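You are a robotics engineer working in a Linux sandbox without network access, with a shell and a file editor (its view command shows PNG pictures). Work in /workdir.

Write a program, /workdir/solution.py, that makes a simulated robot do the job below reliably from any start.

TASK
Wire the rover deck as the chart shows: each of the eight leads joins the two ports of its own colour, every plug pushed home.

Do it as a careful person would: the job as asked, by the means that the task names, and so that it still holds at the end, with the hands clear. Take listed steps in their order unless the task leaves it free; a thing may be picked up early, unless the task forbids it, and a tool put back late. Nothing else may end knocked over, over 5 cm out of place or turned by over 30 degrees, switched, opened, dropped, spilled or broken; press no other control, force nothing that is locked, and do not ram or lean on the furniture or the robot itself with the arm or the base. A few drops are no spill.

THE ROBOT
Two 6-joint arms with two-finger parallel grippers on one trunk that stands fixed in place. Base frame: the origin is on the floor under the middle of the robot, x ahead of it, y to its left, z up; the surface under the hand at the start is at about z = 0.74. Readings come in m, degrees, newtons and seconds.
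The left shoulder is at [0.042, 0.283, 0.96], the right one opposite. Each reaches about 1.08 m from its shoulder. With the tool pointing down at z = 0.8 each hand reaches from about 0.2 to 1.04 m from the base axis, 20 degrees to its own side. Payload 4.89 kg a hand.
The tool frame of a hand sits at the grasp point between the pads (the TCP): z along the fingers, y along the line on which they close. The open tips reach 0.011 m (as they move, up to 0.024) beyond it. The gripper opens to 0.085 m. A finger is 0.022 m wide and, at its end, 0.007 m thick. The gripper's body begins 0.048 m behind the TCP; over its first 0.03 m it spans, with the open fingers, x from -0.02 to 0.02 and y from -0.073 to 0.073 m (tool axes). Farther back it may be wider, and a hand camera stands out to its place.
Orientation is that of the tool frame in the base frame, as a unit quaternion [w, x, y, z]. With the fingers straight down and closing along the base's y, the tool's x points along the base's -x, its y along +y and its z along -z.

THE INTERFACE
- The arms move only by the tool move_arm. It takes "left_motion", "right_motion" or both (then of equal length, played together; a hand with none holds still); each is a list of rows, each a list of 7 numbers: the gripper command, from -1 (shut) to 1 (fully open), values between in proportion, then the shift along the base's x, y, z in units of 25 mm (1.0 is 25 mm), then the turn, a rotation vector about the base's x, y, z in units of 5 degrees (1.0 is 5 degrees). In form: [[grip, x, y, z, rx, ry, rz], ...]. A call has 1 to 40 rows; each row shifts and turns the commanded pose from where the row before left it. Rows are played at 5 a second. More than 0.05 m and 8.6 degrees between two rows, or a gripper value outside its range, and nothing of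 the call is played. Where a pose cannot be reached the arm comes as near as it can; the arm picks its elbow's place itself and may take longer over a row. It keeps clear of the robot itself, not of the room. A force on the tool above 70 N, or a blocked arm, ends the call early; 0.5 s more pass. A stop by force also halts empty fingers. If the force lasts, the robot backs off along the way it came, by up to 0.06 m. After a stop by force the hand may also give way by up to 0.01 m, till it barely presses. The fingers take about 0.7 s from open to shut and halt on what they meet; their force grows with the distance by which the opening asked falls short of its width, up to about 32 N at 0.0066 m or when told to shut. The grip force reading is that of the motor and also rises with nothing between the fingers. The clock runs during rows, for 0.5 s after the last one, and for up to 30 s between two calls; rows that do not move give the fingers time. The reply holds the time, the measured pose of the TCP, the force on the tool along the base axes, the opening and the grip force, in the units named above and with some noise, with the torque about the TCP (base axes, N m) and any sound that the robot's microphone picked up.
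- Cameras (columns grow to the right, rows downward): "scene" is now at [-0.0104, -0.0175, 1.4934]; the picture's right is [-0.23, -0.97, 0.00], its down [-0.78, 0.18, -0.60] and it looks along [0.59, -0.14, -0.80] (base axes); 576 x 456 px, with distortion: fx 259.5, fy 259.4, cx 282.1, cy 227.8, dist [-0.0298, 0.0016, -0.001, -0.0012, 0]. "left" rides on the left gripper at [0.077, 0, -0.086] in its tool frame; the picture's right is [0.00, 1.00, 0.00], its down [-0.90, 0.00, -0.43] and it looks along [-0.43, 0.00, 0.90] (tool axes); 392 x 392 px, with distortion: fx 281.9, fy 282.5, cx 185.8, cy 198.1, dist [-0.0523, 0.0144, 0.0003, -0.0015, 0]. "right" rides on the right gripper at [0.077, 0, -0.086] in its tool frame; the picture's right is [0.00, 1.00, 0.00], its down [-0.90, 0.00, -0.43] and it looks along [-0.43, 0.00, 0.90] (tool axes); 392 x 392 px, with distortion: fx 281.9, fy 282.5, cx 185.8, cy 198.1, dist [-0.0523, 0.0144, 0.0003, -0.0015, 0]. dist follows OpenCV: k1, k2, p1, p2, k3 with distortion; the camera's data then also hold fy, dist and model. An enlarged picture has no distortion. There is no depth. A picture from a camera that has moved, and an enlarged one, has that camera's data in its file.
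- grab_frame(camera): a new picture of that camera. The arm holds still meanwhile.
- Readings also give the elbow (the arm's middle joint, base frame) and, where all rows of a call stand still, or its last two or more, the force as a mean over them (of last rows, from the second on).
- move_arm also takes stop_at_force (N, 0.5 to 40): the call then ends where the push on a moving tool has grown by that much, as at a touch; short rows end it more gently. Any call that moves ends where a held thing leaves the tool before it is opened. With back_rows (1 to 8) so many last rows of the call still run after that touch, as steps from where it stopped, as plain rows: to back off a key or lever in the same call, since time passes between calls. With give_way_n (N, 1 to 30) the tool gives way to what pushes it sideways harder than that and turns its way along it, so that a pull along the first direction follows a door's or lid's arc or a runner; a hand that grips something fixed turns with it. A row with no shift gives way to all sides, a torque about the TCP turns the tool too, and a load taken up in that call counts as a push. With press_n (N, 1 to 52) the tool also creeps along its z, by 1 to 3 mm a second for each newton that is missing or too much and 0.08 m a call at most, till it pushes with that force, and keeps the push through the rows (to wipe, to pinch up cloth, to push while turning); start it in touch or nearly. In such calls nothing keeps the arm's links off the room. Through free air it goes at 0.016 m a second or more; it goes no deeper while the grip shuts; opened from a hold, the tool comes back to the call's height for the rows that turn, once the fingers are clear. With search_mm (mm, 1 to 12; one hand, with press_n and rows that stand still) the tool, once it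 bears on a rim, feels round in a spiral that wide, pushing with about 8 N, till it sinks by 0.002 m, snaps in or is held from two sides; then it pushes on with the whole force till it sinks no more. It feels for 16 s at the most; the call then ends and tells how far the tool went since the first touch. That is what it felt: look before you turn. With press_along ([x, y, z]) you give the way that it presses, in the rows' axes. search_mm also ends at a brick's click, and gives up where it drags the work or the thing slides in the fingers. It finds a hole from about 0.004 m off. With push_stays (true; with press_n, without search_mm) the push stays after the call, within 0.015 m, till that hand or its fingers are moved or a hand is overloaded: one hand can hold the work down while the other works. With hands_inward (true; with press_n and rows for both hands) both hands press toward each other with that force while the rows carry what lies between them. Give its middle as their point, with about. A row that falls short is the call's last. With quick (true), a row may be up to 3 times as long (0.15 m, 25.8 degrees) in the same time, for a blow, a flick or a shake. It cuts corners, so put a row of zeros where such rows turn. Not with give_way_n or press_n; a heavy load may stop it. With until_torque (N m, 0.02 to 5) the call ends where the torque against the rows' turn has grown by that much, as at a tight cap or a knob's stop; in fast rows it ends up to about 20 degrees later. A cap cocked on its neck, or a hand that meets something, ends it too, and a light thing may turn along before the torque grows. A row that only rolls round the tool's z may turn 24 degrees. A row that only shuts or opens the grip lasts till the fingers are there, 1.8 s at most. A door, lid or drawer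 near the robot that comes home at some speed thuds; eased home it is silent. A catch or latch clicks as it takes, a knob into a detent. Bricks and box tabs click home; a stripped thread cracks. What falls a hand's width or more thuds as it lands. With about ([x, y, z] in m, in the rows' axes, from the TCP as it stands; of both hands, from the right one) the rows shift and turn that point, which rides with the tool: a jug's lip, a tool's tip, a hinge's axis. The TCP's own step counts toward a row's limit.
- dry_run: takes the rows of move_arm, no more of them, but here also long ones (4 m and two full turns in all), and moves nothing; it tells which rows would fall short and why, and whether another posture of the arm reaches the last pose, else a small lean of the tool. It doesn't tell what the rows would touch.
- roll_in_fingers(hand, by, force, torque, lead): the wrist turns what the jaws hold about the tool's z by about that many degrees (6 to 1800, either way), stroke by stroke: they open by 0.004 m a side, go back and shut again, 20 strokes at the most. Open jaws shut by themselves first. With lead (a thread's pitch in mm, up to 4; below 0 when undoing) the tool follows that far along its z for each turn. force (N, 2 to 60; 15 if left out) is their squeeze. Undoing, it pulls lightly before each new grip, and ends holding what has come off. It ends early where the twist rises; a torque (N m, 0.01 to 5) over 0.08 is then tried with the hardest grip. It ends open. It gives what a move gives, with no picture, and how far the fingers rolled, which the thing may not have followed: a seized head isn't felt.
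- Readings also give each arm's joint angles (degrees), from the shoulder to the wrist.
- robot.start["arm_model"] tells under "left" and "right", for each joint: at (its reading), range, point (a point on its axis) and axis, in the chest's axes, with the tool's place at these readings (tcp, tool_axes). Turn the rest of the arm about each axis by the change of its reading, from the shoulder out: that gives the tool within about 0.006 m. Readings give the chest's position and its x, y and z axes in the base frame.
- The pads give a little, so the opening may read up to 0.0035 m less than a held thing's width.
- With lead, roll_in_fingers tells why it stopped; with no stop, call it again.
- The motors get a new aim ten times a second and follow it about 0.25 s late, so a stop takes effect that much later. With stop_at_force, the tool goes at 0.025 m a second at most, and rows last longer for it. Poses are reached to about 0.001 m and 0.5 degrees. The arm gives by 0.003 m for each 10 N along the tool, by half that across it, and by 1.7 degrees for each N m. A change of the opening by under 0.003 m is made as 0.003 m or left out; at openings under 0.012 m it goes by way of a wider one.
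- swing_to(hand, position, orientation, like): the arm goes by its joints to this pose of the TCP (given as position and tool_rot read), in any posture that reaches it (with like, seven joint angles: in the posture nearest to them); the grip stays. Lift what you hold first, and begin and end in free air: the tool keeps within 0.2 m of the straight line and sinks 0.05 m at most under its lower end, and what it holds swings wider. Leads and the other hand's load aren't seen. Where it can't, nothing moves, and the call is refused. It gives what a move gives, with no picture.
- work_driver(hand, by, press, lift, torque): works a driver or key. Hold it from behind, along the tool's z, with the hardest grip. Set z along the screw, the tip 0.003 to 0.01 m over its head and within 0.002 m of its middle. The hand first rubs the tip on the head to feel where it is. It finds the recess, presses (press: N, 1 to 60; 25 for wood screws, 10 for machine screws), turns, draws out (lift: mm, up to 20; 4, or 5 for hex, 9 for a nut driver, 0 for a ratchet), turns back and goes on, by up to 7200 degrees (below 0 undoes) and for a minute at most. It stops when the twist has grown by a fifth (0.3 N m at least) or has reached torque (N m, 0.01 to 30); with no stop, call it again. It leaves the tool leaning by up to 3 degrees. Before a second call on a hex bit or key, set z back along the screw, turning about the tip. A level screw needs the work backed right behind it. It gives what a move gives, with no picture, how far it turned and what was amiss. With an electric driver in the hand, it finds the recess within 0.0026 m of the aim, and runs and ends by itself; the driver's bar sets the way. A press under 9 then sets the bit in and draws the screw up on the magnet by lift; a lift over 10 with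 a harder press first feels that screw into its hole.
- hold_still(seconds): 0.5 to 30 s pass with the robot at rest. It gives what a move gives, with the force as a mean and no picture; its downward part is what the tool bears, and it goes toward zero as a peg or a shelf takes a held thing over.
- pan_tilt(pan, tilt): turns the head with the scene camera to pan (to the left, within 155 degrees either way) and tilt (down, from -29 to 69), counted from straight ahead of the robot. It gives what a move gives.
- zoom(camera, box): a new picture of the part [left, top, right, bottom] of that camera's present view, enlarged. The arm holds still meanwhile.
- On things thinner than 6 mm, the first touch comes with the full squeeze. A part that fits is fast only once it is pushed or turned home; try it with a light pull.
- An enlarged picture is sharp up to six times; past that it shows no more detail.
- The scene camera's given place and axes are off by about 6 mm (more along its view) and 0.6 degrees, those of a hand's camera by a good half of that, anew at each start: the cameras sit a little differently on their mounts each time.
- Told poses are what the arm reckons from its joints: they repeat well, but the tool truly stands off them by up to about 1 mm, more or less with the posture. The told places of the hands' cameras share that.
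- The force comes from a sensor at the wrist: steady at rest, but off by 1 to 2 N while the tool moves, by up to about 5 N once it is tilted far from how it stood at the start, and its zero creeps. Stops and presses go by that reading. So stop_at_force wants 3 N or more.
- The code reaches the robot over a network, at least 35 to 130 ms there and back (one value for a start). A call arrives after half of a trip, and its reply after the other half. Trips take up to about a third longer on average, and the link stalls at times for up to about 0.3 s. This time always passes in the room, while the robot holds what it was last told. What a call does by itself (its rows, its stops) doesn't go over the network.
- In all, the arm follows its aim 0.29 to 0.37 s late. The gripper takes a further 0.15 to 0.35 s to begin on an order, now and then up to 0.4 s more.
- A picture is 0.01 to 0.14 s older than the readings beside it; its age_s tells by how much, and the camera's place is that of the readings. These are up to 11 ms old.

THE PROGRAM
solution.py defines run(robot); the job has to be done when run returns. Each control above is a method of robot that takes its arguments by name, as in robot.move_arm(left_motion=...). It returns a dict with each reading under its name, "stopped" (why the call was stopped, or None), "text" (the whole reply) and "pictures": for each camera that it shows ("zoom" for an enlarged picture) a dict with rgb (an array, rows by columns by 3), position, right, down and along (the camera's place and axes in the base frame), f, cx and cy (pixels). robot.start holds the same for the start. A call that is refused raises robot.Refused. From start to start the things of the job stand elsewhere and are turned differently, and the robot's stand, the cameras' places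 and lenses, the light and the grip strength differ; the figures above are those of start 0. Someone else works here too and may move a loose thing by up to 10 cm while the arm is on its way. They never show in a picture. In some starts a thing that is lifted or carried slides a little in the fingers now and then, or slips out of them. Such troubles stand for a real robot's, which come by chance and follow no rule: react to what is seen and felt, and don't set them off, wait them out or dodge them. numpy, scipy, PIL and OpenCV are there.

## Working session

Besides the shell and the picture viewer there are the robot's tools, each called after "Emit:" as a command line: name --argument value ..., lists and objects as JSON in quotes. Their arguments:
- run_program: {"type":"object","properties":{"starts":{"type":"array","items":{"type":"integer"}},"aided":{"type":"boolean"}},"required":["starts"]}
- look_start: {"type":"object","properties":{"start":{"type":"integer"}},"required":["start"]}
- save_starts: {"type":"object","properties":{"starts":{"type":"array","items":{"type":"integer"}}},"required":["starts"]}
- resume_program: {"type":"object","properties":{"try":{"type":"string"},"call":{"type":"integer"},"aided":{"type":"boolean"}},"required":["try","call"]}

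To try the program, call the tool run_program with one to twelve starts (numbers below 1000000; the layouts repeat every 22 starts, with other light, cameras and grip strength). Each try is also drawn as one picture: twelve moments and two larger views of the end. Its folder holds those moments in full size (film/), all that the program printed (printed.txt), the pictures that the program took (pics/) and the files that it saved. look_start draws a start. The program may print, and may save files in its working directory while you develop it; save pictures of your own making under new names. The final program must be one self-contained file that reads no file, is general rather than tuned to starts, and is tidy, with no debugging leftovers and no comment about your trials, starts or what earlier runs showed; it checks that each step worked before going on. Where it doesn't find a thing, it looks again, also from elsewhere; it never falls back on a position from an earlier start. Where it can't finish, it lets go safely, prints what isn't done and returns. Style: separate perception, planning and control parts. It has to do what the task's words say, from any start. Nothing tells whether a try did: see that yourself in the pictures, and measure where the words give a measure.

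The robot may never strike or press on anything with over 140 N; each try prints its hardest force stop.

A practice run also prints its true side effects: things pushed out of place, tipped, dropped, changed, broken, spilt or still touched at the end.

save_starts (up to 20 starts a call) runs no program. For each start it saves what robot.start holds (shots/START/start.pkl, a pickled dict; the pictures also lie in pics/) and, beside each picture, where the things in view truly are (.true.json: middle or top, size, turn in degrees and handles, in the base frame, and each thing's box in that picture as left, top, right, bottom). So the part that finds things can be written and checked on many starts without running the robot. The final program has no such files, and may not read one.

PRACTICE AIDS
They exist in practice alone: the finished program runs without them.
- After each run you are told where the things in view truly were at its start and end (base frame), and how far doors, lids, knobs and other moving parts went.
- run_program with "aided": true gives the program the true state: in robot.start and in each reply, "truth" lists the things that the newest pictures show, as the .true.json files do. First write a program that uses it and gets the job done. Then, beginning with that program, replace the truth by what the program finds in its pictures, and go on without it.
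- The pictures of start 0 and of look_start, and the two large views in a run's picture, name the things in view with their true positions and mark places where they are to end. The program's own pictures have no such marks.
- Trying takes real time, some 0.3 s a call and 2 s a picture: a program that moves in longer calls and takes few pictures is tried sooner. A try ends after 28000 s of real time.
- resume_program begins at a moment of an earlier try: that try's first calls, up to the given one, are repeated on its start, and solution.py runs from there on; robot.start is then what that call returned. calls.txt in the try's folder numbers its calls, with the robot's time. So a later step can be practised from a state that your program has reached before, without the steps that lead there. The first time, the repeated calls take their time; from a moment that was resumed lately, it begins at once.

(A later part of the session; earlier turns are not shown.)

```bash
cd /workdir && cat src/p5_job.py
```

```text
# ======================================================================================
# The job
# ======================================================================================

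ROUNDS = 1
TRIES_PER_ROUND = 4                 # for one lead
HANG_HEIGHT = 0.27                  # of a held plug whose lead hangs clear of the table
CARRY_HEIGHT = 0.125                # of a held plug whose lead is plugged in at its other end
EASY_GRASP, HARD_GRASP = 6, 12      # costs
PUSHES = (26, 32)                   # newtons
NO_LITTER = np.zeros((0, 3))


class Job:
    def __init__(self, robot):
        self.robot = robot
        self.scene = Camera(robot, "scene")
        self.arms = {side: Arm(robot, side) for side in OUTWARD}
        self.arm = None
        self.rough_deck = self.overview = None
        self.seated = {}                # for each filled port, the grasp that filled it
        self.held = None                # the pose of the plug in the working hand
        self.litter = NO_LITTER
        self.trails = {colour: [] for colour in PORTS}
        self.margin = 2

    @property
    def deck(self):
        return self.arm.deck

    def terrain(self):
        return Terrain(self.arm.side, self.deck, self.seated, self.litter, self.margin)

    def port(self, colour, index):
        return self.deck(port_place(colour, index))

    def open_ports(self, colour):
        return [index for index in (0, 1) if (colour, index) not in self.seated]

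    def anchor(self, colour):
        """The port that holds one end of a lead, or None."""
        held = [index for index in (0, 1) if (colour, index) in self.seated]
        return self.port(colour, held[0]) if held else None

    def target(self, colour):
        """Where the lead's next plug goes."""
        anchor, port = self.anchor(colour), self.port(colour, self.open_ports(colour)[0])
        if anchor is not None:
            return Target(port, heading(anchor - port), False)
        trail = plan_trail(self.terrain(), port, self.trails[colour])
        return Target(port, trail, True)

    # ---- finding things ----

    def park(self, arm):
        arm.travel(Pose(np.array([0.28, 0.74 * OUTWARD[arm.side], 1.12]), DOWN))

    def find_deck(self):
        for arm in self.arms.values():
            self.park(arm)
        table = grid(np.arange(0.35, 0.8, 0.02), np.arange(-0.45, 0.4, 0.02), [TABLE_Z])
        for gaze in (None, (0, 52), (-25, 48), (25, 48)):
            if gaze:
                self.robot.pan_tilt(pan=gaze[0], tilt=gaze[1])
                self.scene = Camera(self.robot, "scene")
            self.scene.gains = grey_gains(self.scene.whole, table)
            self.rough_deck, share = search_deck(self.scene.view())
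            trace("deck", self.rough_deck.p / MM, share)
            if share > 0.35:
                middle = self.scene.whole.told.inv(self.rough_deck(DECK_MIDDLE))
                self.overview = self.scene.close_view(middle, 0.2)
                keep("scene", self.overview)
                return
        raise Trouble("the deck is not in view")

    def calibrate(self, arm):
        """Learns where the deck is for this arm and how the arm's camera sits."""
        outward = OUTWARD[arm.side]
        target = self.rough_deck(DECK_MIDDLE + 0.03 * outward * Y)
        pictures = []
        for yaw, slant in ((60 * outward, -5), (0, -25), (-65 * outward, -15)):
            arm.travel(viewpoint(arm.mount, target, 0.32, yaw, slant), settle=1)
            pictures.append(arm.camera.view().picture)
        arm.camera.gains = grey_gains(View(pictures[1]), table_around(self.rough_deck))
        views = [arm.camera.corrected(picture) for picture in pictures]
        keep("cal", views[1])
        fit = fit_deck(views, self.rough_deck, 4 * MM, 30 * MM)
        if fit is None:
            raise Trouble("the deck's ports do not show from the hand")
        arm.deck, arm.camera.mount_error = fit

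    def use(self, side):
        """Makes that arm the working one, with the other out of its way."""
        arm = self.arms[side]
        if arm is self.arm and arm.deck:
            return
        if self.arm:
            self.park(self.arm)
        self.arm = arm
        if arm.deck is None:
            self.calibrate(arm)
        fit = fit_deck([self.overview], arm.deck, 6 * MM, 0.01 * MM)
        if fit:
            self.scene.mount_error = fit[1]

    def views_of(self, target, distance, radius, slants):
        """Close views of a target, one for each pair of slants, from poses within reach."""
        arm, views = self.arm, []
        for slant, side_slant in slants:
            poses = [viewpoint(arm.mount, target, distance + farther, 0, slant + more, side_slant)
                     for farther in (0, 0.05) for more in (0, -10, 10, -20, -30)]
            pose = next((pose for pose in poses if reachable(arm.side, pose)), None)
            if pose is not None:
                arm.travel(pose, settle=1)
                views.append(arm.look_at(target, radius))
        return views

    def litter_in(self, views, colour, centre, radius):
        others = [other for other in PORTS if other != colour and self.open_ports(other)]
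        return find_litter(views, self.deck, others, centre, radius)

    def inspect(self, colour, near):
        """Looks closely at a place; returns the pose of the lead's plug there, or None."""
        kind, outward = KINDS[colour], OUTWARD[self.arm.side]
        known = lookalikes(self.deck, colour, self.seated)
        self.arm.opening = FULL_OPENING
        views = self.views_of(near, 0.33, 0.05,
                              ((0, 10 * outward), (-24, -4 * outward), (0, -16 * outward)))
        plug, quality = locate_plug(
            kind, near, [PlugEvidence(view, colour, near, known) for view in views])
        trace("located", colour, plug and plug_str(plug, self.deck), quality)
        for view in views: keep("close%d" % views.index(view), view, plug=plug, colour=colour, near=near, seated=set(self.seated), deck=self.deck)
        if quality < 0.6 or not self.terrain().has_room_for(plug):
            return None
        far = self.litter[np.abs(self.litter - self.deck.inv(plug.p))[:, :2].max(1) > 0.035]
        self.litter = np.r_[far, self.litter_in(views, colour, plug.p, 0.035)]
        if lies_flat(kind, plug):
            return Pose(np.r_[plug.p[:2], self.deck.p[2] + kind.thickness / 2],
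                        lying(heading(plug.axis)))
        return plug

    def loose_plugs(self, colour):
        """Yields the lead's loose plugs, each with its cable, looking at ever more places."""
        kind, anchor, outward = KINDS[colour], self.anchor(colour), OUTWARD[self.arm.side]
        known = lookalikes(self.deck, colour, self.seated)
        if anchor is None:
            areas = [(self.deck([x, y * outward, 0]), 0.25)
                     for x, y in ((0.1, 0.28), (0.08, 0.05), (0.2, 0.42), (0.1, -0.25))]
        else:
            areas = [(anchor + TRAIL * toward(trail) - 0.04 * Z, 0.13)
                     for trail in self.trails[colour][-1:]] + [(anchor, 0.25)]
        seen = []
        self.arm.opening = FULL_OPENING
        for centre, radius in areas:
            views = self.views_of(centre, 0.36, radius, ((-3, -9 * outward), (-3, 9 * outward)))
            for view in views: keep("wide%d" % views.index(view), view, colour=colour, near=centre, seated=set(self.seated), deck=self.deck)
            self.litter = self.litter_in(views, colour, centre, radius)
            evidences = [PlugEvidence(view, colour, centre, known) for view in views]
            guesses = [guess for guess in spot_plugs(kind, centre, evidences, 12)
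                       if anchor is None or np.linalg.norm(guess.p - anchor) < CABLE_LENGTH + 0.03]
            terrain = self.terrain()
            guesses.sort(key=lambda guess: not terrain.has_room_for(guess))
            best = sorted(guesses[:2], key=lambda guess: guess.axis[0] * (anchor is None))
            for guess in best + guesses[2:4]:
                if any(np.linalg.norm(guess.p - plug.p) < 15 * MM for plug in seen):
                    continue
                plug = self.inspect(colour, guess.p)
                if plug is not None:
                    seen.append(plug)
                    yield plug, follow_cable(plug, evidences)
                    if len(seen) == len(self.open_ports(colour)):
                        return
            if seen:
                return

    def measure_held(self, colour):
        """Shows the held plug to the head's camera and learns how it sits in the fingers."""
        arm, kind, anchor, held = self.arm, KINDS[colour], self.anchor(colour), self.held
        if anchor is None:
            outward = OUTWARD[arm.side]
            spots = [self.deck([x, 0.2 * outward, HANG_HEIGHT]) for x in (0.05, 0.12)]
            cable_heading = 90 * outward
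        else:
            away = heading(arm.pose(held.p) - anchor)
            spots = [np.r_[(anchor + 0.1 * toward(away + more))[:2], TABLE_Z + CARRY_HEIGHT + 0.01]
                     for more in (0, -25, 25)]
            cable_heading = away + 180
        eye = self.scene.whole.told.nudged(self.scene.mount_error)
        poses = plan_showing(self.terrain(), held, arm.width, spots, cable_heading, eye.p)
        for pose in poses[:7:3]:
            arm.go(pose, speed=0.12, settle=2)
            own = arm.look_at(arm.pose(held.p), 0.036)
            tool = arm.tool_in(own)
            side = self.scene.close_view(eye.inv(tool(held.p)), 0.04)
            near_side = np.array([1, np.sign(tool.inv(eye.p)[1]), 1])
            finger = [tool(grid(*[(low - 2, high + 2) for low, high in box]) * near_side * MM)
                      for box in finger_boxes(arm.width)]
            found, support = fit_held(kind, held, tool, PlugEvidence(own, colour, tool(held.p)),
                                      PlugEvidence(side, colour, tool(held.p), finger), 12 * MM, 36)
            trace("measured", held_str(held), "->", held_str(found), np.array(support))
            keep("mown", own, plug=tool @ found, colour=colour, tool=tool, held=held, width=arm.width)
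            keep("mside", side, plug=tool @ found, colour=colour, tool=tool, held=held, width=arm.width)
            if sum(support) > 0.13:
                self.held = found
                return
        raise Trouble("the held plug does not show")

    def look_over(self):
        """Looks at the whole deck and takes note of ports that have lost their plugs."""
        self.arm.opening = FULL_OPENING
        self.park(self.arm)
        view = self.scene.close_view(self.scene.whole.told.inv(self.deck(DECK_MIDDLE)), 0.19)
        keep("end", view, deck=self.deck, seated={k: ((g.tool @ g.held).p, (g.tool @ g.held).R) for k, g in self.seated.items()})
        cover = socket_cover(view, np.array([self.port(*port) for port in ALL_PORTS]))
        trace("cover", " ".join("%d%s" % (100 * c, "+" * (p in self.seated)) for p, c in zip(ALL_PORTS, cover)))
        for port, covered in zip(ALL_PORTS, cover):
            if covered < 0.5 and port in self.seated:
                trace("EMPTY", port)
                del self.seated[port]

    # ---- handling a plug ----

    def take(self, grasp, widths):
        """Shuts the fingers on a lead and checks that what they hold is that wide."""
        arm = self.arm
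        arm.opening = grasp.opening
        arm.travel(grasp.backed_off(0.06), grasp.backed_off(0.03))
        arm.move(grasp.tool, speed=0.025, stop_at_force=6, settle=1)
        if np.linalg.norm(arm.pose.p - grasp.tool.p) > 4 * MM:
            self.margin += 1
            arm.move(grasp.backed_off(0.06), speed=0.1)
            raise Trouble("the fingers met something above the plug")
        arm.grip(0)
        if not widths[0] < arm.width < widths[1]:
            arm.grip(grasp.opening)
            arm.move(grasp.backed_off(0.06), speed=0.1)
            raise Trouble("the fingers did not shut on what they were to take")
        self.held = squared(grasp.held)

    def raised(self, colour, tool):
        """The tool pose moved up or down to the height at which the held plug is carried."""
        height = HANG_HEIGHT if self.anchor(colour) is None else CARRY_HEIGHT
        return tool.shifted((TABLE_Z + height - tool(self.held.p)[2]) * Z)

    def lift(self, colour, grasp):
        """Lifts the gripped plug clear of the table and the deck."""
        arm, anchor = self.arm, self.anchor(colour)
        plug = grasp.tool @ grasp.held
        if anchor is None:
            x = self.deck.inv(plug.p - 0.12 * plug.axis)[0]
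            spot = self.deck([np.clip(x, 0.06, 0.13), 0.25 * OUTWARD[arm.side], 0])
        else:
            spot = anchor + 0.1 * toward(heading(plug.p - anchor))
        on_table = plug.p[2] < TABLE_Z + PLATE[-1] * MM
        first = grasp.tool.shifted(0.06 * grasp.up) if on_table else self.raised(colour, grasp.tool)
        arm.go(first, self.raised(colour, grasp.tool.shifted(spot - plug.p)), speed=0.12)

    def bring_over(self, colour, seat, target):
        """Carries the held plug to just above its port."""
        arm, held = self.arm, self.held
        if target.trailing:
            poses = plan_approach(self.terrain(), held, arm.width, seat, target.cable_heading)
            if poses is None:
                raise Trouble("there is no way to the port")
            trace("approach", [(self.deck.inv(pose(held.p)) / MM).round().tolist() for pose in poses])
            arm.go(self.raised(colour, poses[0]), poses[0], speed=0.1, easing=4)
            arm.go(*poses[1:], speed=0.05)
        else:
            arm.go(*plan_round(arm.side, self.deck, self.anchor(colour), arm.pose,
                               self.raised(colour, seat)), speed=0.12)
        hover = seat.shifted((KINDS[colour].pin_length + 5 * MM) * Z)
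        arm.go(hover.shifted(0.01 * Z), hover, speed=0.05, turn_speed=25, settle=1)

    def push_home(self, colour, seat):
        """Pushes the held plug into its port; returns whether it snapped in."""
        arm, kind = self.arm, KINDS[colour]
        arm.heard("snap")
        for force in PUSHES:
            pin = (arm.pose @ self.held)(kind.tip) - arm.pose.p
            arm.play([STILL] * 2, press_n=force, press_along=[0, 0, -1], search_mm=5,
                     about=pin.tolist())
            gap = (arm.pose(self.held.p) - seat(self.held.p))[2]
            trace("gap", force, (arm.pose(self.held.p) - seat(self.held.p)) / MM, round(angle_between(arm.pose.axis, seat.axis)), arm.sounds)
            if arm.heard("snap"):
                return True
            if gap > kind.pin_length - 2 * MM:
                break
            arm.move(arm.pose.shifted(2 * MM * Z), speed=0.02)
        keep("stuck", arm.look_at(seat(self.held.p), 0.036), plug=arm.pose @ self.held, colour=colour)
        arm.move(arm.pose.shifted(0.02 * Z), speed=0.025)
        arm.go(self.raised(colour, arm.pose), speed=0.1)
        return False

    def let_go(self):
        arm = self.arm
        arm.grip(arm.width + RELEASE)
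        back = arm.pose.shifted(-0.05 * arm.pose.axis)
        arm.move(back, back.shifted(0.05 * Z - 0.02 * back.axis), speed=0.1)

    def put_down(self, colour):
        """Lays the held plug on a free part of the table."""
        arm, anchor, terrain = self.arm, self.anchor(colour), self.terrain()
        trace("put_down")
        if anchor is None:
            lanes = [self.deck([[0.2, y, 0.24], [-0.03, y, 0]])
                     for y in np.arange(0.24, 0.35, 0.02) * OUTWARD[arm.side]]
        else:
            direction = plan_trail(terrain, anchor, ())
            self.trails[colour].append(direction)
            foot = np.r_[anchor[:2], TABLE_Z]
            lanes = [(foot + 0.1 * way + CARRY_HEIGHT * Z, foot + reach * way)
                     for way in map(toward, direction + np.array([0, -20, 20]))
                     for reach in (TRAIL, TRAIL + 0.025)]
        poses = plan_laying(terrain, KINDS[colour], self.held, arm.width + RELEASE, lanes)
        if poses is None:
            raise Trouble("there is no room to lay the plug down")
        if anchor is None:
            way = [self.raised(colour, poses[0]), poses[0]]
        else:
            way = plan_round(arm.side, self.deck, anchor, self.raised(colour, arm.pose), poses[0])
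        arm.go(self.raised(colour, arm.pose), *way, poses[1], speed=0.1)
        arm.move(poses[2], speed=0.025, stop_at_force=5)
        self.let_go()

    # ---- a lead ----

    def make_room(self, colour, pinch, shift):
        """Moves a plug to a freer place: by a shift over the table, or else through the air."""
        trace("pinch", held_str(pinch.held), round(pinch.opening / MM), tool_angles(self.arm.side, pinch.tool).round().tolist(), shift if shift is None else shift / MM)
        self.take(pinch, (1 * MM, pinch.opening))
        if shift is None:
            self.lift(colour, pinch)
            self.put_down(colour)
        else:
            self.arm.move(pinch.tool.shifted(4 * MM * Z), pinch.tool.shifted(shift + 4 * MM * Z),
                          speed=0.025, stop_at_force=8)
            self.let_go()

    def choose_grasp(self, colour):
        """The best grasp of a loose plug of the lead, or None; makes room for it if need be."""
        kind, anchored = KINDS[colour], self.anchor(colour) is not None
        for bearable in (HARD_GRASP, 1.5 * HARD_GRASP, 2 * HARD_GRASP, np.inf):
            ends, grasps = [], []
            for end in self.loose_plugs(colour):
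                ends.append(end)
                grasps.append(plan_grasp(self.terrain(), kind, end[0], self.target(colour)))
                trace("grasp", grasps[-1][0], grasps[-1][1] and (held_str(grasps[-1][1].held), round(grasps[-1][1].opening / MM), tool_angles(self.arm.side, grasps[-1][1].tool).round().tolist()), "cable", len(end[1]))
                if grasps[-1][0] < EASY_GRASP:
                    break
            cost, grasp = cheapest(grasps)
            if cost <= bearable:
                return grasp
            clearing_cost, clearing = cheapest(
                plan_clearing(self.terrain(), kind, *end, anchored) for end in ends)
            if cost <= bearable + clearing_cost:
                return grasp
            self.make_room(colour, *clearing)

    def pick_up(self, colour):
        """Takes a loose plug of the lead or, if that cannot be done, its seated plug."""
        kind, port = KINDS[colour], None
        grasp = self.choose_grasp(colour)
        if grasp is None and self.anchor(colour) is not None:
            port = (colour, 1 - self.open_ports(colour)[0])
            self.look_over()
            grasp = self.seated.get(port)
            trace("UNPLUG", port)
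        if grasp is None:
            raise Trouble("no plug of the lead can be taken")
        self.take(grasp, (kind.thickness - 2 * MM, grip_span(kind, grasp.held) + 3.5 * MM))
        self.seated.pop(port, None)
        self.lift(colour, grasp)
        return grasp

    def plug_in(self, colour):
        """Takes a plug of the lead and seats it in the next of the lead's ports."""
        arm, kind = self.arm, KINDS[colour]
        trace("==== PLUG", colour, self.open_ports(colour), arm.reading["t"])
        grasp = self.pick_up(colour)
        target, terrain = self.target(colour), self.terrain()
        for attempt in range(3):
            if attempt or not lies_flat(kind, grasp.tool @ grasp.held):
                self.measure_held(colour)
            cost, seat = plan_insertion(terrain, kind, self.held, target)
            trace("insertion", cost, "cable", round(target.cable_heading), "lean", seat and round(heading(-seat.axis)))
            if seat is None:
                raise Trouble("the plug sits badly in the fingers")
            self.bring_over(colour, seat, target)
            if self.push_home(colour, seat):
                self.seated[colour, self.open_ports(colour)[0]] = Grasp(
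                    seat, self.held, arm.width + RELEASE)
                if target.trailing:
                    self.trails[colour].append(target.cable_heading)
                self.let_go()
                return
        raise Trouble("the plug does not go in")

    def recover(self, colour):
        """Gets the hand free and empty after a step has gone wrong."""
        arm = self.arm
        if arm.pose(FINGERTIP)[2] < TABLE_Z + CARRY_HEIGHT - 0.02:
            arm.move(arm.pose.shifted(0.02 * Z), speed=0.025, stop_at_force=20)
        if arm.holding:
            try:
                self.put_down(colour)
            except Trouble as trouble:
                trace("TROUBLE in put_down", trouble)
                sink = arm.pose(FINGERTIP)[2] - TABLE_Z
                if arm.holding:
                    arm.move(arm.pose.shifted(-sink * Z), speed=0.025, stop_at_force=4)
                self.let_go()

    def wire(self, colour):
        """Plugs in what is still loose of a lead."""
        self.margin = 2
        for _ in range(TRIES_PER_ROUND):
            if not self.open_ports(colour):
                return
            try:
                self.use("left" if PORTS[colour][0][1] > 0 else "right")
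                self.plug_in(colour)
            except Trouble as trouble:
                trace("TROUBLE", colour, trouble)
                self.recover(colour)
            if self.arm.heard("pop") or not self.open_ports(colour):
                self.look_over()

    def work(self):
        self.find_deck()
        for _ in range(ROUNDS):
            for colour in PORTS:
                self.wire(colour)
        self.look_over()


def run(robot):
    job = Job(Counted(robot))
    try:
        job.work()
    except Trouble as trouble:
        print("Stopped:", trouble)
    finally:
        print("open:", [port for port in ALL_PORTS if port not in job.seated])
        dump()
```

```bash
cd /workdir && cat src/p2_perception.py
```

```text
# ======================================================================================
# Perception
# ======================================================================================

# hue, its tolerance below and above, least saturation
HUES = {"red": (2, 11, 11, 0.45), "orange": (25, 12, 14, 0.45), "yellow": (52, 12, 16, 0.38),
        "green": (133, 28, 22, 0.34), "blue": (211, 22, 11, 0.36),
        "purple": (283, 22, 24, 0.30), "pink": (338, 28, 13, 0.17)}


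class View:
    """A picture with its camera: the pose's axes are the picture's right, down and along.

    In a very bright picture, a channel at its limit is taken to be brighter than it reads.
    """

    def __init__(self, picture, mount_error=np.zeros(6), gains=np.ones(3)):
        self.picture = picture
        self.told = Pose(np.array(picture["position"], float), Rotation.from_matrix(
            np.c_[picture["right"], picture["down"], picture["along"]]).as_matrix())
        self.pose = self.told.nudged(mount_error)
        self.f = picture["f"]
        self.centre = np.array([picture["cx"], picture["cy"]])
        self.raw = np.asarray(picture["rgb"], np.float32) / 255
        glare = 2 * max(float(np.percentile(self.raw[::8, ::8].mean(2), 70)) - 0.75, 0)
        self.rgb = self.raw * np.float32(gains) * (1 + glare * ramp(self.raw, 0.95, 1))

    def project(self, points):
        local = self.pose.inv(points)
        return self.centre + self.f * local[..., :2] / np.maximum(local[..., 2:], 1e-3)

    def rays(self, pixels):
        flat = (np.asarray(pixels, float) - self.centre) / self.f
        return np.concatenate([flat, np.ones_like(flat[..., :1])], -1) @ self.pose.R.T

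    def on_level(self, pixels, z):
        rays = self.rays(pixels)
        return self.pose.p + rays * ((z - self.pose.p[2]) / rays[..., 2])[..., None]

    def scale(self, point):
        """Pixels for each metre at that point."""
        return self.f / max(self.pose.inv(point)[2], 0.03)

    def shows(self, points):
        pixels = self.project(points)
        return np.all((pixels >= 0) & (pixels <= np.array(self.raw.shape[1::-1]) - 1), -1)


def sample(image, pixels, outside=0.0):
    """The image's values at those (column, row) places."""
    if image.ndim == 3:
        return np.stack([sample(image[..., i], pixels, outside) for i in range(3)], -1)
    return ndimage.map_coordinates(image, [pixels[..., 1], pixels[..., 0]], order=1, cval=outside)


def grey_gains(view, table_points):
    """The channel gains that make the table grey."""
    points = table_points[view.shows(table_points)]
    if len(points) < 10:
        return np.ones(3)
    colours = sample(view.raw, view.project(points)) + 1e-3
    level = colours.mean(1)
    usable = (level >= np.percentile(level, 30)) & (colours.max(1) < 0.98)
    colours = colours[usable] if usable.sum() >= 10 else colours
    return 1 / np.median(colours / colours.mean(1, keepdims=True), 0)


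def table_around(deck):
    beside = np.r_[-320:-190:15, 200:330:15]
    return deck(grid(np.arange(-70, 230, 15), beside, [0]) * MM)


def colour_score(view, colour, near):
    """How well each pixel fits a lead's colour, from 0 to 1, for things about as far as near."""
    scale = view.scale(near)
    smooth = cv2.GaussianBlur(view.rgb, (0, 0), float(np.clip(0.25 * MM * scale, 0.5, 1.5)))
    hue, saturation, value = cv2.split(cv2.cvtColor(smooth, cv2.COLOR_RGB2HSV))
    if colour == "white":
        light = smooth.min(2)
        size = int(np.clip(45 * MM * scale, 9, 251)) | 1
        around = cv2.medianBlur(np.uint8(np.clip(light * 200, 0, 255)), size) / np.float32(200)
        return (ramp(light / (around + 0.02), 1.08, 1.28) * ramp(saturation, 0.30, 0.18)
                * ramp(light, 0.25, 0.40))
    middle, below, above, least = HUES[colour]
    off = wrap(hue - middle)
    return (ramp(off, -below - 3, -below + 3) * ramp(off, above + 3, above - 3)
            * ramp(saturation, least - 0.08, least + 0.08) * ramp(value, 0.06, 0.14))


def search_deck(view):
    """The deck's rough pose in an overview, and the share of its ports that show there."""
    middle = np.array([0.55, 0.0, TABLE_Z])
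    step = 4 * MM
    xs, ys = np.arange(0.05, 1.1, step), np.arange(-0.7, 0.7, step)
    pixels = view.project(grid(xs, ys, [TABLE_Z + DECK_MIDDLE[2]]))
    maps = {}
    for colour in PORTS:
        seen = sample(colour_score(view, colour, middle), pixels).reshape(len(xs), len(ys))
        maps[colour] = np.maximum(ndimage.uniform_filter(seen, 5)
                                  - ndimage.uniform_filter(seen, 13), 0)
    best = (-1.0, None)
    for yaw in np.arange(-45, 46, 1.5):
        total = 0
        for colour, index in ALL_PORTS:
            cells = np.round(turn(Z, yaw) @ port_place(colour, index) / step).astype(int)
            total = total + np.roll(maps[colour], -cells[:2], (0, 1))
        i, j = np.unravel_index(np.argmax(total), total.shape)
        if total[i, j] > best[0]:
            best = (total[i, j], Pose(np.array([xs[i], ys[j], TABLE_Z]), turn(Z, yaw)))
    return best[1], best[0] / len(ALL_PORTS)


def find_disc(view, colour, expected, reach):
    """The middle of a port's coloured disc within reach of where it is expected, or None."""
    if not view.shows(expected):
        return None
    score = colour_score(view, colour, expected) * view.rgb.max(2)
    shifts = np.arange(-reach, reach + 1e-9, 1.5 * MM)
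    centres = expected + grid(shifts, shifts, [0])
    rim = ring(1.0, 48)
    inside, outside = (sample(score, view.project(centres[:, None] + rim * (PORT_RADIUS + d)))
                       for d in (-1.5 * MM, 2 * MM))
    centre = centres[np.argmax((inside - outside).mean(1))]
    radii = PORT_RADIUS + np.linspace(-4, 4, 65) * MM
    pixels = view.project(centre + rim[:, None] * radii[:, None])
    profile = sample(view.rgb, pixels)
    change = np.linalg.norm(ndimage.gaussian_filter1d(profile, 4, axis=1, order=1), axis=-1)
    coloured = sample(score, pixels[:, 8]) > 0.08
    edge = (centre + rim * radii[change.argmax(1), None])[coloured, :2]
    if len(edge) < 24:
        return None
    fit = least_squares(lambda c: np.r_[np.linalg.norm(edge - c[:2], axis=1) - c[2],
                                        c[2] - PORT_RADIUS] / MM,
                        np.r_[centre[:2], PORT_RADIUS], loss="cauchy", f_scale=0.3, x_scale=MM)
    if np.sum(np.abs(fit.fun) < 0.6) < 26 or abs(fit.x[2] - PORT_RADIUS) > 1.2 * MM:
        return None
    return np.r_[fit.x[:2], expected[2]]


def sight_ports(view, deck, reach=36 * MM):
    """The ports that show in a view, as pairs of their place on the deck and their pixel."""
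    places = [(colour, port_place(colour, index)) for colour, index in ALL_PORTS]
    found = [(place, find_disc(view, colour, deck(place), reach)) for colour, place in places]
    return [(place, view.project(disc)) for place, disc in found if disc is not None]


def fit_deck(views, deck, mount_spread, deck_spread):
    """Fits the deck's pose and the camera's place on its mount to the ports in some views.

    The spreads tell how far each may be off. Returns both, or None if too few ports fit.
    """
    sightings = [(view, np.array([place for place, _ in ports]), np.array([px for _, px in ports]))
                 for view in views for ports in [sight_ports(view, deck)] if len(ports) >= 5]
    if len(sightings) < max(1, len(views) - 1):
        return None
    spread = np.r_[np.full(3, mount_spread), np.full(3, 2 * mount_spread),
                   deck_spread * np.array([1, 1, 0.01, 5])]

    def deck_at(x):
        return deck.nudged(np.r_[x[6:9], 0, 0, x[9]])

    def misses(x):
        out = []
        for view, places, pixels in sightings:
            local = view.told.nudged(x[:6]).inv(deck_at(x)(places))
            out.append((view.centre + view.f * local[:, :2] / local[:, 2:] - pixels).ravel())
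        return np.concatenate(out)

    def residuals(x):
        miss = misses(x) / 0.4
        return np.r_[miss / (1 + (miss / 3) ** 2) ** 0.25, x / spread]

    x = least_squares(residuals, np.zeros(10), x_scale=MM).x
    trace("fit_deck", [len(s[1]) for s in sightings], np.median(np.abs(misses(x))), x[:3] / MM, np.degrees(x[3:6]), deck_at(x).p / MM, heading(deck_at(x).R[:, 0]))
    return (deck_at(x), x[:6]) if np.median(np.abs(misses(x))) < 1.2 else None


def socket_cover(view, ports):
    """How far the socket of each port is hidden by something of a lead's colour, from 0 to 1."""
    pixels = view.project(ports[:, None] + ring(1 * MM, 6))
    coloured = np.max([sample(colour_score(view, colour, ports[0]), pixels) for colour in PORTS], 0)
    return coloured.mean(1)


def edge_field(view, near):
    """The view's edges as complex numbers: strength up to 1, at twice their normals' angle."""
    scale = view.scale(near)
    smooth = cv2.GaussianBlur(np.sqrt(view.rgb + 0.02), (0, 0), max(0.3 * MM * scale, 0.9))
    across, down = (cv2.Sobel(smooth, -1, *order) * (MM * scale / 8) for order in ((1, 0), (0, 1)))
    field = np.sum((across + 1j * down) ** 2, -1)
    strength = np.abs(field)
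    nearby = ndimage.maximum_filter(strength, int(2 * MM * scale) | 1)
    return field / np.sqrt((strength + 1e-9) * (nearby + 0.06 ** 2))


class PlugEvidence:
    """What a view shows of one colour; known things of that colour are left out of account."""

    def __init__(self, view, colour, near, known=()):
        self.view = view
        self.score = np.float32(colour_score(view, colour, near))
        self.heeded = np.ones_like(self.score)
        for points in known:
            outline = cv2.convexHull(np.int32(np.clip(view.project(points), -5000, 5000).round()))
            cv2.fillConvexPoly(self.heeded, outline, 0.0)
        self.signed = (2 * self.score - 1) * self.heeded
        self.edges = edge_field(view, near)

    def blobs(self, near):
        """Pixels where the colour lies as thick as on a plug's body, the thickest first."""
        scale = self.view.scale(near)
        own = self.score * self.heeded
        thick = cv2.GaussianBlur(own, (0, 0), 4 * MM * scale)
        thick -= 0.7 * cv2.blur(own, (int(45 * MM * scale),) * 2)
        peaks = (thick == ndimage.maximum_filter(thick, int(20 * MM * scale))) & (thick > 0.33)
        rows, columns = np.nonzero(peaks)
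        return np.c_[columns, rows][np.argsort(-thick[rows, columns])]


def lying(yaw, pitch=0.0):
    """The axes of a plug that points along that heading, pitch below the level."""
    return turn(Z, yaw) @ turn(Y, 90 + pitch) @ turn(Z, 180)


def lies_flat(kind, plug):
    """Whether a plug lies on the table with a broad face down."""
    return (abs(plug.axis[2]) < 0.12 and np.abs(plug.R[2, :2 - kind.flat]).max() > 0.85
            and plug.p[2] < TABLE_Z + kind.thickness / 2 + 2 * MM)


def plug_parts(kind):
    """Points whose hulls are the plug's body, its cable sleeve and its pin."""
    corners = grid([-1, 1], [-1, 1], [-1, 1]) * (
        np.array([kind.thickness / 2, kind.width / 2, BODY_HALF]) - ROUNDING)
    bulges = unit(grid([0, 1], [0, 1], [0, 1])[1:].astype(float)) * ROUNDING
    body = (corners[:, None] + np.sign(corners)[:, None] * bulges).reshape(-1, 3)
    sleeve = np.r_[ring(kind.sleeve_radii[0], 12, -BODY_HALF),
                   ring(kind.sleeve_radii[1], 12, SLEEVE_END)]
    half, tip = kind.pin_width / 2, kind.tip[2]
    if kind.flat:
        pin = grid([-2.25 * MM, 2.25 * MM], [-half, half], [BODY_HALF, tip])
    else:
        pin = np.r_[ring(half, 12, BODY_HALF), ring(half, 12, tip - half / 2),
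                    ring(half / 2, 12, tip)]
    return body, sleeve, pin


def outline(parts, pose, view):
    """Points (in their own frame) on the outline of convex parts in a view, and its normals."""
    flats = [np.float32(view.project(pose(part))) for part in parts]
    hulls = [cv2.convexHull(flat, returnPoints=False).ravel() for flat in flats]
    spacing = 1.2 * MM * view.scale(pose.p)
    points, normals = [], []
    for own, part in enumerate(parts):
        loop = np.r_[hulls[own], hulls[own][0]]
        corners, sides = part[loop], np.diff(flats[own][loop], axis=0)
        way = np.r_[0, np.cumsum(np.linalg.norm(sides, axis=1))]
        steps = np.arange(spacing / 2, way[-1], spacing)
        spots = np.stack([np.interp(steps, way, corners[:, i]) for i in range(3)], -1)
        along = unit(sides[np.searchsorted(way, steps) - 1])
        covers = [flats[other][hulls[other]] for other in range(len(parts)) if other != own]
        free = np.array([all(cv2.pointPolygonTest(cover, (float(u), float(v)), True) < -spacing / 2
                             for cover in covers) for u, v in view.project(pose(spots))], bool)
        free &= spots[:, 2] > SLEEVE_END + 0.5 * MM
        points.append(spots[free])
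        normals.append(np.c_[along[:, 1], -along[:, 0]][free])
    return np.concatenate(points), np.concatenate(normals)


def match_outline(kind, pose, evidence, reach):
    """Seeks the colour's edge across the outline: points, normals, edge pixels and weights."""
    view = evidence.view
    points, normals = outline(plug_parts(kind)[:2], pose, view)
    scale = view.scale(pose.p)
    step, gap = 0.15 * MM, 9
    offsets = np.arange(-int(reach / step) - gap, int(reach / step) + gap + 1) * step
    lines = view.project(pose(points))[:, None] + normals[:, None] * (offsets * scale)[:, None]
    score = ndimage.uniform_filter1d(sample(evidence.score, lines), 7, axis=1)
    heeded = sample(evidence.heeded, lines)
    drop = np.maximum(score[:, :-2 * gap] - score[:, 2 * gap:], 0) * heeded[:, :-2 * gap]
    change = np.linalg.norm(ndimage.gaussian_filter1d(
        sample(view.rgb, lines), 2, axis=1, order=1), axis=-1)[:, gap:-gap]
    nearness = np.exp(-0.5 * (offsets[gap:-gap] / reach) ** 2)
    best = np.argmax(drop * np.sqrt(change) * nearness, axis=1)
    each = np.arange(len(points))
    return points, normals, lines[each, best + gap], drop[each, best]


def fit_plug(kind, start, evidences, spread, reaches=(4, 3, 2, 1.5, 1)):
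    """Fits a plug's pose to its outlines. Spread (m, degrees) tells how far start is trusted.

    Returns the pose and the share of the outline that lies on the colour's edge.
    """
    spread = np.r_[spread[:3], np.radians(spread[3:])]
    step = np.zeros(6)
    for reach in reaches:
        pose = start.nudged(step)
        matches = [(e.view, e.view.scale(pose.p), *match_outline(kind, pose, e, reach * MM))
                   for e in evidences]
        strength = np.concatenate([match[-1] for match in matches])

        def misses(trial):
            moved = start.nudged(trial)
            return np.concatenate([np.sum((view.project(moved(points)) - edge) * normals, 1) / scale
                                   for view, scale, points, normals, edge, _ in matches])

        for _ in range(3):
            miss = misses(step)
            slopes = np.stack([(misses(step + 1e-5 * d) - miss) / 1e-5 for d in np.eye(6)], 1)
            weight = strength / (1 + (miss / (0.3 * reach * MM)) ** 2) / (0.5 * MM) ** 2
            step = step - np.linalg.solve(slopes.T * weight @ slopes + np.diag(spread ** -2.0),
                                          slopes.T * weight @ miss + step / spread ** 2)
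    on_edge = (np.abs(misses(step)) < 0.8 * MM) & (strength > 0.3)
    return start.nudged(step), float(np.mean(on_edge)) if len(on_edge) else 0.0


def guess_plug(kind, centres, evidences, pitches=(0, 25, 50, -25)):
    """The pose, about one of the given middles, that best covers the colour in all the views."""
    body = grid([0], np.array([-1, 0, 1]) * (kind.width / 2 - 2.5 * MM), np.arange(-10, 11, 5) * MM)
    sleeve = grid([0], [-1.5 * MM, 0, 1.5 * MM], np.arange(-26, -14, 3) * MM)
    beside = grid([0], np.array([-1, 1]) * (kind.width / 2 + 4 * MM), np.arange(-22, 15, 6) * MM)
    ahead = grid([0], [-3 * MM, 0, 3 * MM], np.array([18, 22, 26]) * MM)
    points = np.r_[body, sleeve, beside, ahead]
    signs = np.r_[np.ones(len(body) + len(sleeve)), -np.ones(len(beside) + len(ahead))]
    turns = np.array([lying(yaw, pitch) for pitch in pitches for yaw in range(0, 360, 10)])
    spots = centres[:, None, None] + points @ turns.transpose(0, 2, 1)
    total = sum(sample(e.signed, e.view.project(spots)) @ signs for e in evidences)
    i, j = np.unravel_index(np.argmax(total), total.shape)
    return Pose(centres[i], turns[j]), total[i, j] / (len(signs) * len(evidences))


def spot_plugs(kind, near, evidences, most):
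    """Rough poses of what may be plugs, seen from several places: the likeliest first."""
    levels = TABLE_Z + np.arange(4, 110, 3) * MM
    guesses = [guess_plug(kind, evidence.view.on_level(pixel, levels), evidences)
               for evidence in evidences for pixel in evidence.blobs(near)[:most]]
    poses = []
    for pose, cover in sorted(guesses, key=lambda guess: -guess[1]):
        if cover > 0.3 and all(np.linalg.norm(pose.p - other.p) > 15 * MM for other in poses):
            trace("   spot", pose.p / MM, round(heading(pose.axis)), cover)
            poses.append(pose)
    return poses


def locate_plug(kind, near, evidences):
    """The pose of a loose plug in some close views, and how well it fits."""
    starts = []
    for guess in spot_plugs(kind, near, evidences, 2)[:2]:
        starts += [(Pose(guess.p, guess.R @ turn(Z, roll)), -0.03 * (roll != 0))
                   for roll in ((0, 45, -45, 90) if kind.flat else (0, 30, -30))]
        steps = np.arange(-9, 10, 3) * MM
        below = grid(guess.p[0] + steps, guess.p[1] + steps, [TABLE_Z + kind.thickness / 2])
        starts.append((guess_plug(kind, below, evidences, [0])[0], 0.0))
    found = []
    for start, handicap in starts:
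        pose, share = fit_plug(kind, start, evidences, (8 * MM, 8 * MM, 8 * MM, 20, 20, 10))
        support = np.mean([outline_support(kind, pose, np.zeros((1, 3)), e) for e in evidences])
        length = sum(len(outline(plug_parts(kind), pose, e.view)[0]) for e in evidences)
        quality = (share + support) / 2
        found.append(((quality + handicap - 0.3) * length, pose, quality))
    return max(found, key=lambda entry: entry[0], default=(0.0, None, 0.0))[1:]


def follow_cable(plug, evidences):
    """Poses along a plug's cable, each pointing its way, as far as it shows on the table."""
    place = np.r_[plug(SLEEVE_END * Z)[:2], TABLE_Z + 3 * MM]
    direction, poses = heading(-plug.axis), []
    while len(poses) < 9:
        directions = direction + np.arange(-40, 41, 4)
        ways = np.array([toward(each) for each in directions])
        lines = place + np.linspace(2, 12, 6)[:, None, None] * MM * ways
        cover = np.mean([sample(e.score, e.view.project(lines)) for e in evidences], (0, 1))
        best = np.argmax(ndimage.uniform_filter1d(cover, 5))
        if cover[best] < 0.5:
            break
        place, direction = lines[-1, best], directions[best]
        poses.append(Pose(place, lying(direction + 180)))
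    return poses


def lookalikes(deck, colour, seated):
    """The hulls of the fixed things that have a lead's colour."""
    hulls = [port_place(colour, index) + ring(PORT_RADIUS + 1.5 * MM, 16) for index in (0, 1)]
    hulls += [port_place(colour, index) + np.r_[ring(11 * MM, 8), ring(11 * MM, 8, 28 * MM),
                                                ring(6 * MM, 8, 45 * MM)]
              for index in (0, 1) if (colour, index) in seated]
    return [deck(hull) for hull in hulls]


def find_litter(views, deck, colours, centre, radius):
    """The tops (deck's frame) of the leads of those colours on the table around a place."""
    steps = np.arange(-round(radius / MM), round(radius / MM) + 1)
    cells = (grid(steps, steps, [3]) + np.r_[np.round(deck.inv(centre)[:2] / MM), 0]) * MM
    pixels = [view.project(deck(cells)).reshape(len(steps), len(steps), 2) for view in views]
    heights = np.zeros((len(steps), len(steps)))
    for colour in colours:
        seen = np.uint8(np.min([sample(colour_score(view, colour, centre), places)
                                for view, places in zip(views, pixels)], 0) > 0.5)
        for size, height in ((2, 4 * MM), (8, 12 * MM)):
            thick = cv2.morphologyEx(seen, cv2.MORPH_OPEN, np.ones((size, size), np.uint8))
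            heights = np.maximum(heights, height * thick)
    cells[:, 2] = heights.ravel()
    return cells[cells[:, 2] > 0]


def outline_support(kind, pose, shifts, evidence):
    """How well a view bears a plug out at each shift of a pose: a sum over its outline."""
    view, edges = evidence.view, evidence.edges
    points, normals = outline(plug_parts(kind), pose, view)
    pixels = view.project(pose(points) + shifts[:, None])
    limit = np.array(edges.shape[::-1]) - 1

    def at(image, out):
        places = pixels + normals * (out * view.scale(pose.p))
        places = np.clip(places + 0.5, 0, limit).astype(np.int32)
        return image[places[..., 1], places[..., 0]]

    along = np.real(at(edges, 0) * (normals[:, 0] - 1j * normals[:, 1]) ** 2)
    coloured = points[:, 2] < BODY_HALF + 0.1 * MM
    contrast = coloured * (at(evidence.score, -1.2 * MM) - at(evidence.score, 1.2 * MM))
    return np.sum((along - 0.25 + 0.5 * contrast) * at(evidence.heeded, 0), 1) / len(points)


def fit_held(kind, held, tool, own, side, reach, swing):
    """Seeks a plug's pose between the pads, within reach and swing of where it is held to be.

    The hand's own view tells little along its line of sight; the view from the side, if there
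    is one, is trusted less across that line. Returns the pose and each view's support for it.
    """
    sight = unit((held.p - tool.inv(own.view.pose.p)) * (X + Z))
    steps = np.arange(-reach, reach + 1e-9, 0.5 * MM)
    shifts = grid(steps, steps[::2]) @ np.array([np.cross(Y, sight), sight])
    turned = [held.turned(turn(Y, angle), held.p) for angle in np.arange(-swing, swing + 1, 3)]
    supports = []
    for evidence in filter(None, (own, side)):
        support = np.array([outline_support(kind, tool @ pose, shifts @ tool.R.T, evidence)
                            for pose in turned])
        if evidence is side:
            support = ndimage.maximum_filter1d(support.reshape(len(turned), len(steps), -1), 9, 1)
        supports.append(support.reshape(len(turned), -1))
    i, j = np.unravel_index(np.argmax(sum(supports)), supports[0].shape)
    return turned[i].shifted(shifts[j]), [float(support[i, j]) for support in supports]
```

```bash
cd /workdir && cat sm.sh lg.sh gaps.py land.py slants.py show2.py; ls runs | tail -12; ./sm.sh 016
```

```text
#!/bin/sh
# summary of troubles
for d in /workdir/runs/$1*; do echo "-- $(basename $d) $(tail -1 $d/log.txt | cut -c1-60)"; grep -E "TROUBLE|EMPTY|UNPLUG|pinch|gap [0-9]" $d/log.txt | grep -v "snap$" | sed 's/  */ /g; s/\[ /[/g; s/TROUBLE/T/' | cut -c1-${W:-90} | head -${2:-12}; done
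#!/bin/sh
# usage: lg.sh run from to [m]
f=$(ls -d /workdir/runs/$1)/log.txt
awk -v a=${2:-0} -v b=${3:-99999} '{n=substr($1,2)+0; if(n>=a&&n<=b)print}' $f | grep -v "spot\|fit_deck$( [ -z "$4" ] && echo '\| mv \|approach')" | sed 's/  */ /g; s/\[ /[/g' | cut -c1-${W:-130}
import re,sys,glob,numpy as np
rows=[]
for f in sorted(glob.glob(f'/workdir/runs/{sys.argv[1]}*/log.txt')):
    meas=None; prev=None
    for l in open(f):
        if '==== PLUG' in l: c=l.split()[3]; n=l.count(','); meas=None; prev=None
        if ' measured ' in l:
            meas=l.split('measured')[1].strip()
            if prev is not None: prev.append(meas); prev=None
        if ' insertion ' in l: lean=l.split()[-1]
        if ' gap 26' in l:
            g=np.array(re.search(r'\] gap 26 \[(.*?)\]',l).group(1).split(),float); a=np.radians(float(lean))
            r=[f[18:-8][5:],l.split()[0],c+('1' if not n else '0'),bool(meas),round(g[0]*np.cos(a)+g[1]*np.sin(a),1),round(-g[0]*np.sin(a)+g[1]*np.cos(a),1),g[2],'snap' in l]; rows.append(r); prev=None if r[-1] else r
        if ' gap 32' in l: rows[-1].append('32:'+str('snap' in l))
for m in (False,True):
    for fl in (False,True):
        s=[r for r in rows if r[3]==m and (r[2][:2] in('pu','pi'))==fl]
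        if s: a=np.array([r[4:7] for r in s]); print('measured',m,'flat',fl,len(s),'ok',sum(r[7] for r in s),a.mean(0).round(1),a.std(0).round(1),'max ok along',max(r[4] for r in s if r[7]),min(r[4] for r in s if r[7]))
for r in rows:
    if not r[7]: print(*r)
import re,sys,glob,numpy as np,os
os.chdir('/workdir/tmp'); sys.path.insert(0,'/workdir')
from lib import PORTS
R={c:[] for c in PORTS}
for f in sorted(glob.glob(f'/workdir/runs/{sys.argv[1]}*/log.txt')):
    on=False
    for l in open(f):
        if '==== PLUG' in l: on='[1]' in l[5:]
        m=re.search(r'located (\w+) \[(.*)\] yaw (\S+) pitch (\S+) roll \S+ (\S+)',l)
        if on and m and float(m.group(5))>0.62:
            p=np.array(m.group(2).split(),float); d=p-PORTS[m.group(1)][0]; R[m.group(1)].append('%d@%d/z%d/p%s'%(np.hypot(*d[:2]),np.degrees(np.arctan2(d[1],d[0]))%360,p[2],m.group(4))); on=False
for c in R: print(c,*R[c])
import re,sys,glob,numpy as np
rows=[]
for f in sorted(glob.glob(f'/workdir/runs/{sys.argv[1]}*/log.txt')):
    first=False
    for l in open(f):
        if ' located ' in l: loc=l
        if '] grasp ' in l and 'None' not in l: first=True; g=re.sub(' +',' ',loc.split('located')[1].strip())+' | '+l.split('grasp')[1].strip()
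        if ' measured ' in l and first:
            first=False; a,b=map(int,re.findall(r' a(-?\d+)',l)); rows.append((b-a,a,f[27:-8],l.split()[0],g))
for r in sorted(rows):
    if abs(r[0])>=int(sys.argv[2]): print(*r)
print({a:sum(r[1]==a for r in rows) for a in sorted(set(r[1] for r in rows))})
import sys
from show import *
# usage: cols height run:regex ...
ims=[]
for spec in sys.argv[3:]:
    run,pat=spec.split(':',1); d=load(run)
    ims+=[draw(n,d[n]) for n in d if re.search(pat,n)]
cv2.imwrite('/workdir/tmp/m.png',mont(ims,int(sys.argv[1]),int(sys.argv[2])))
014_start4
015_start2
016_start1
016_start12
016_start13
016_start17
016_start2
016_start3
016_start30
016_start4
017_start17
018_start3
-- 016_start1 [408] real time 1046.036 cpu 47.569
[220] pinch c(-9.0,19.1) a90 r-0 22 [6.0, 0.0, 0.0] [-0. -50. 0.]
-- 016_start12 [247] real time 629.901 cpu 30.185
-- 016_start13 [461] real time 1123.52 cpu 58.688
[82] pinch c(0.0,20.3) a90 r-0 27 [1.0, 0.0, 0.0] [-48.3 12.94 0. ]
[153] T pink the right hand did not arrive: stopped in row 7 (right hand): the arm was blo
[168] T pink the right hand did not arrive: stopped in row 7 (right hand): the arm was blo
[185] T pink the right hand did not arrive: stopped in row 2 (right hand): the arm was blo
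[368] gap 26 [-3.24 1.06 5.56] 1 
[409] pinch c(0.0,19.0) a90 r-0 22 [-0.0, 0.0, 0.0] [-35. 60.62 0. ]
-- 016_start17 [336] real time 872.505 cpu 39.894
[106] gap 26 [-4.59 1.02 4.48] 1 
[108] gap 32 [-6.36 -0.64 -1.07] 7 
[138] pinch c(0.0,20.6) a-90 r180 27 [0.0, 0.0, 0.0] [18.12 67.61 0. ]
[168] gap 26 [2.68 -0.21 5.25] 1 
[292] UNPLUG ('white', 0)
-- 016_start2 [459] real time 996.911 cpu 61.489
[182] T white no plug of the lead can be taken
[210] T white no plug of the lead can be taken
[238] T white no plug of the lead can be taken
[266] T white no plug of the lead can be taken
-- 016_start3 [438] real time 1156.302 cpu 53.049
[126] pinch c(0.0,24.3) a90 r-10 28 [3.0, 0.0, -10.0] [-25. 43.3 0. ]
[236] pinch c(-25.0,19.2) a90 r-0 12 [-1.0, 0.0, 0.0] [-12.94 -48.3 0. ]
[260] gap 26 [-3.33 2.86 4.69] 1 
[262] gap 32 [-4.92 4.12 5.07] 7 
-- 016_start30 [287] real time 759.162 cpu 36.582
[126] pinch c(0.0,23.6) a90 r-10 21 [-3.0, 0.0, -10.0] [-35. 60.62 0. ]
[194] gap 26 [0.48 -1.89 5.44] 1 
[238] pinch c(-25.0,19.1) a90 r-0 16 [-1.0, 0.0, 0.0] [-35. -60.62 0. ]
-- 016_start4 [297] real time 779.829 cpu 37.351
[126] pinch c(0.0,20.5) a90 r-0 27 [-12.0, 0.0, 0.0] [-25. 43.3 0. ]
[150] gap 26 [-4.57 0.25 3.58] 1 
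[152] gap 32 [-6.45 0.22 -2.43] 2 
[159] T pink the plug sits badly in the fingers
[204] T pink the fingers did not shut on what they were to take
[215] pinch c(0.0,24.2) a90 r10 28 [-17.0, -0.0, 10.0] None
[246] T pink the plug sits badly in the fingers
[278] T white the right hand did not arrive: out of reach
[279] T white the right hand did not arrive: out of reach
[280] T white the right hand did not arrive: out of reach
[281] T blue the right hand did not arrive: out of reach
[282] T blue the right hand did not arrive: out of reach
```

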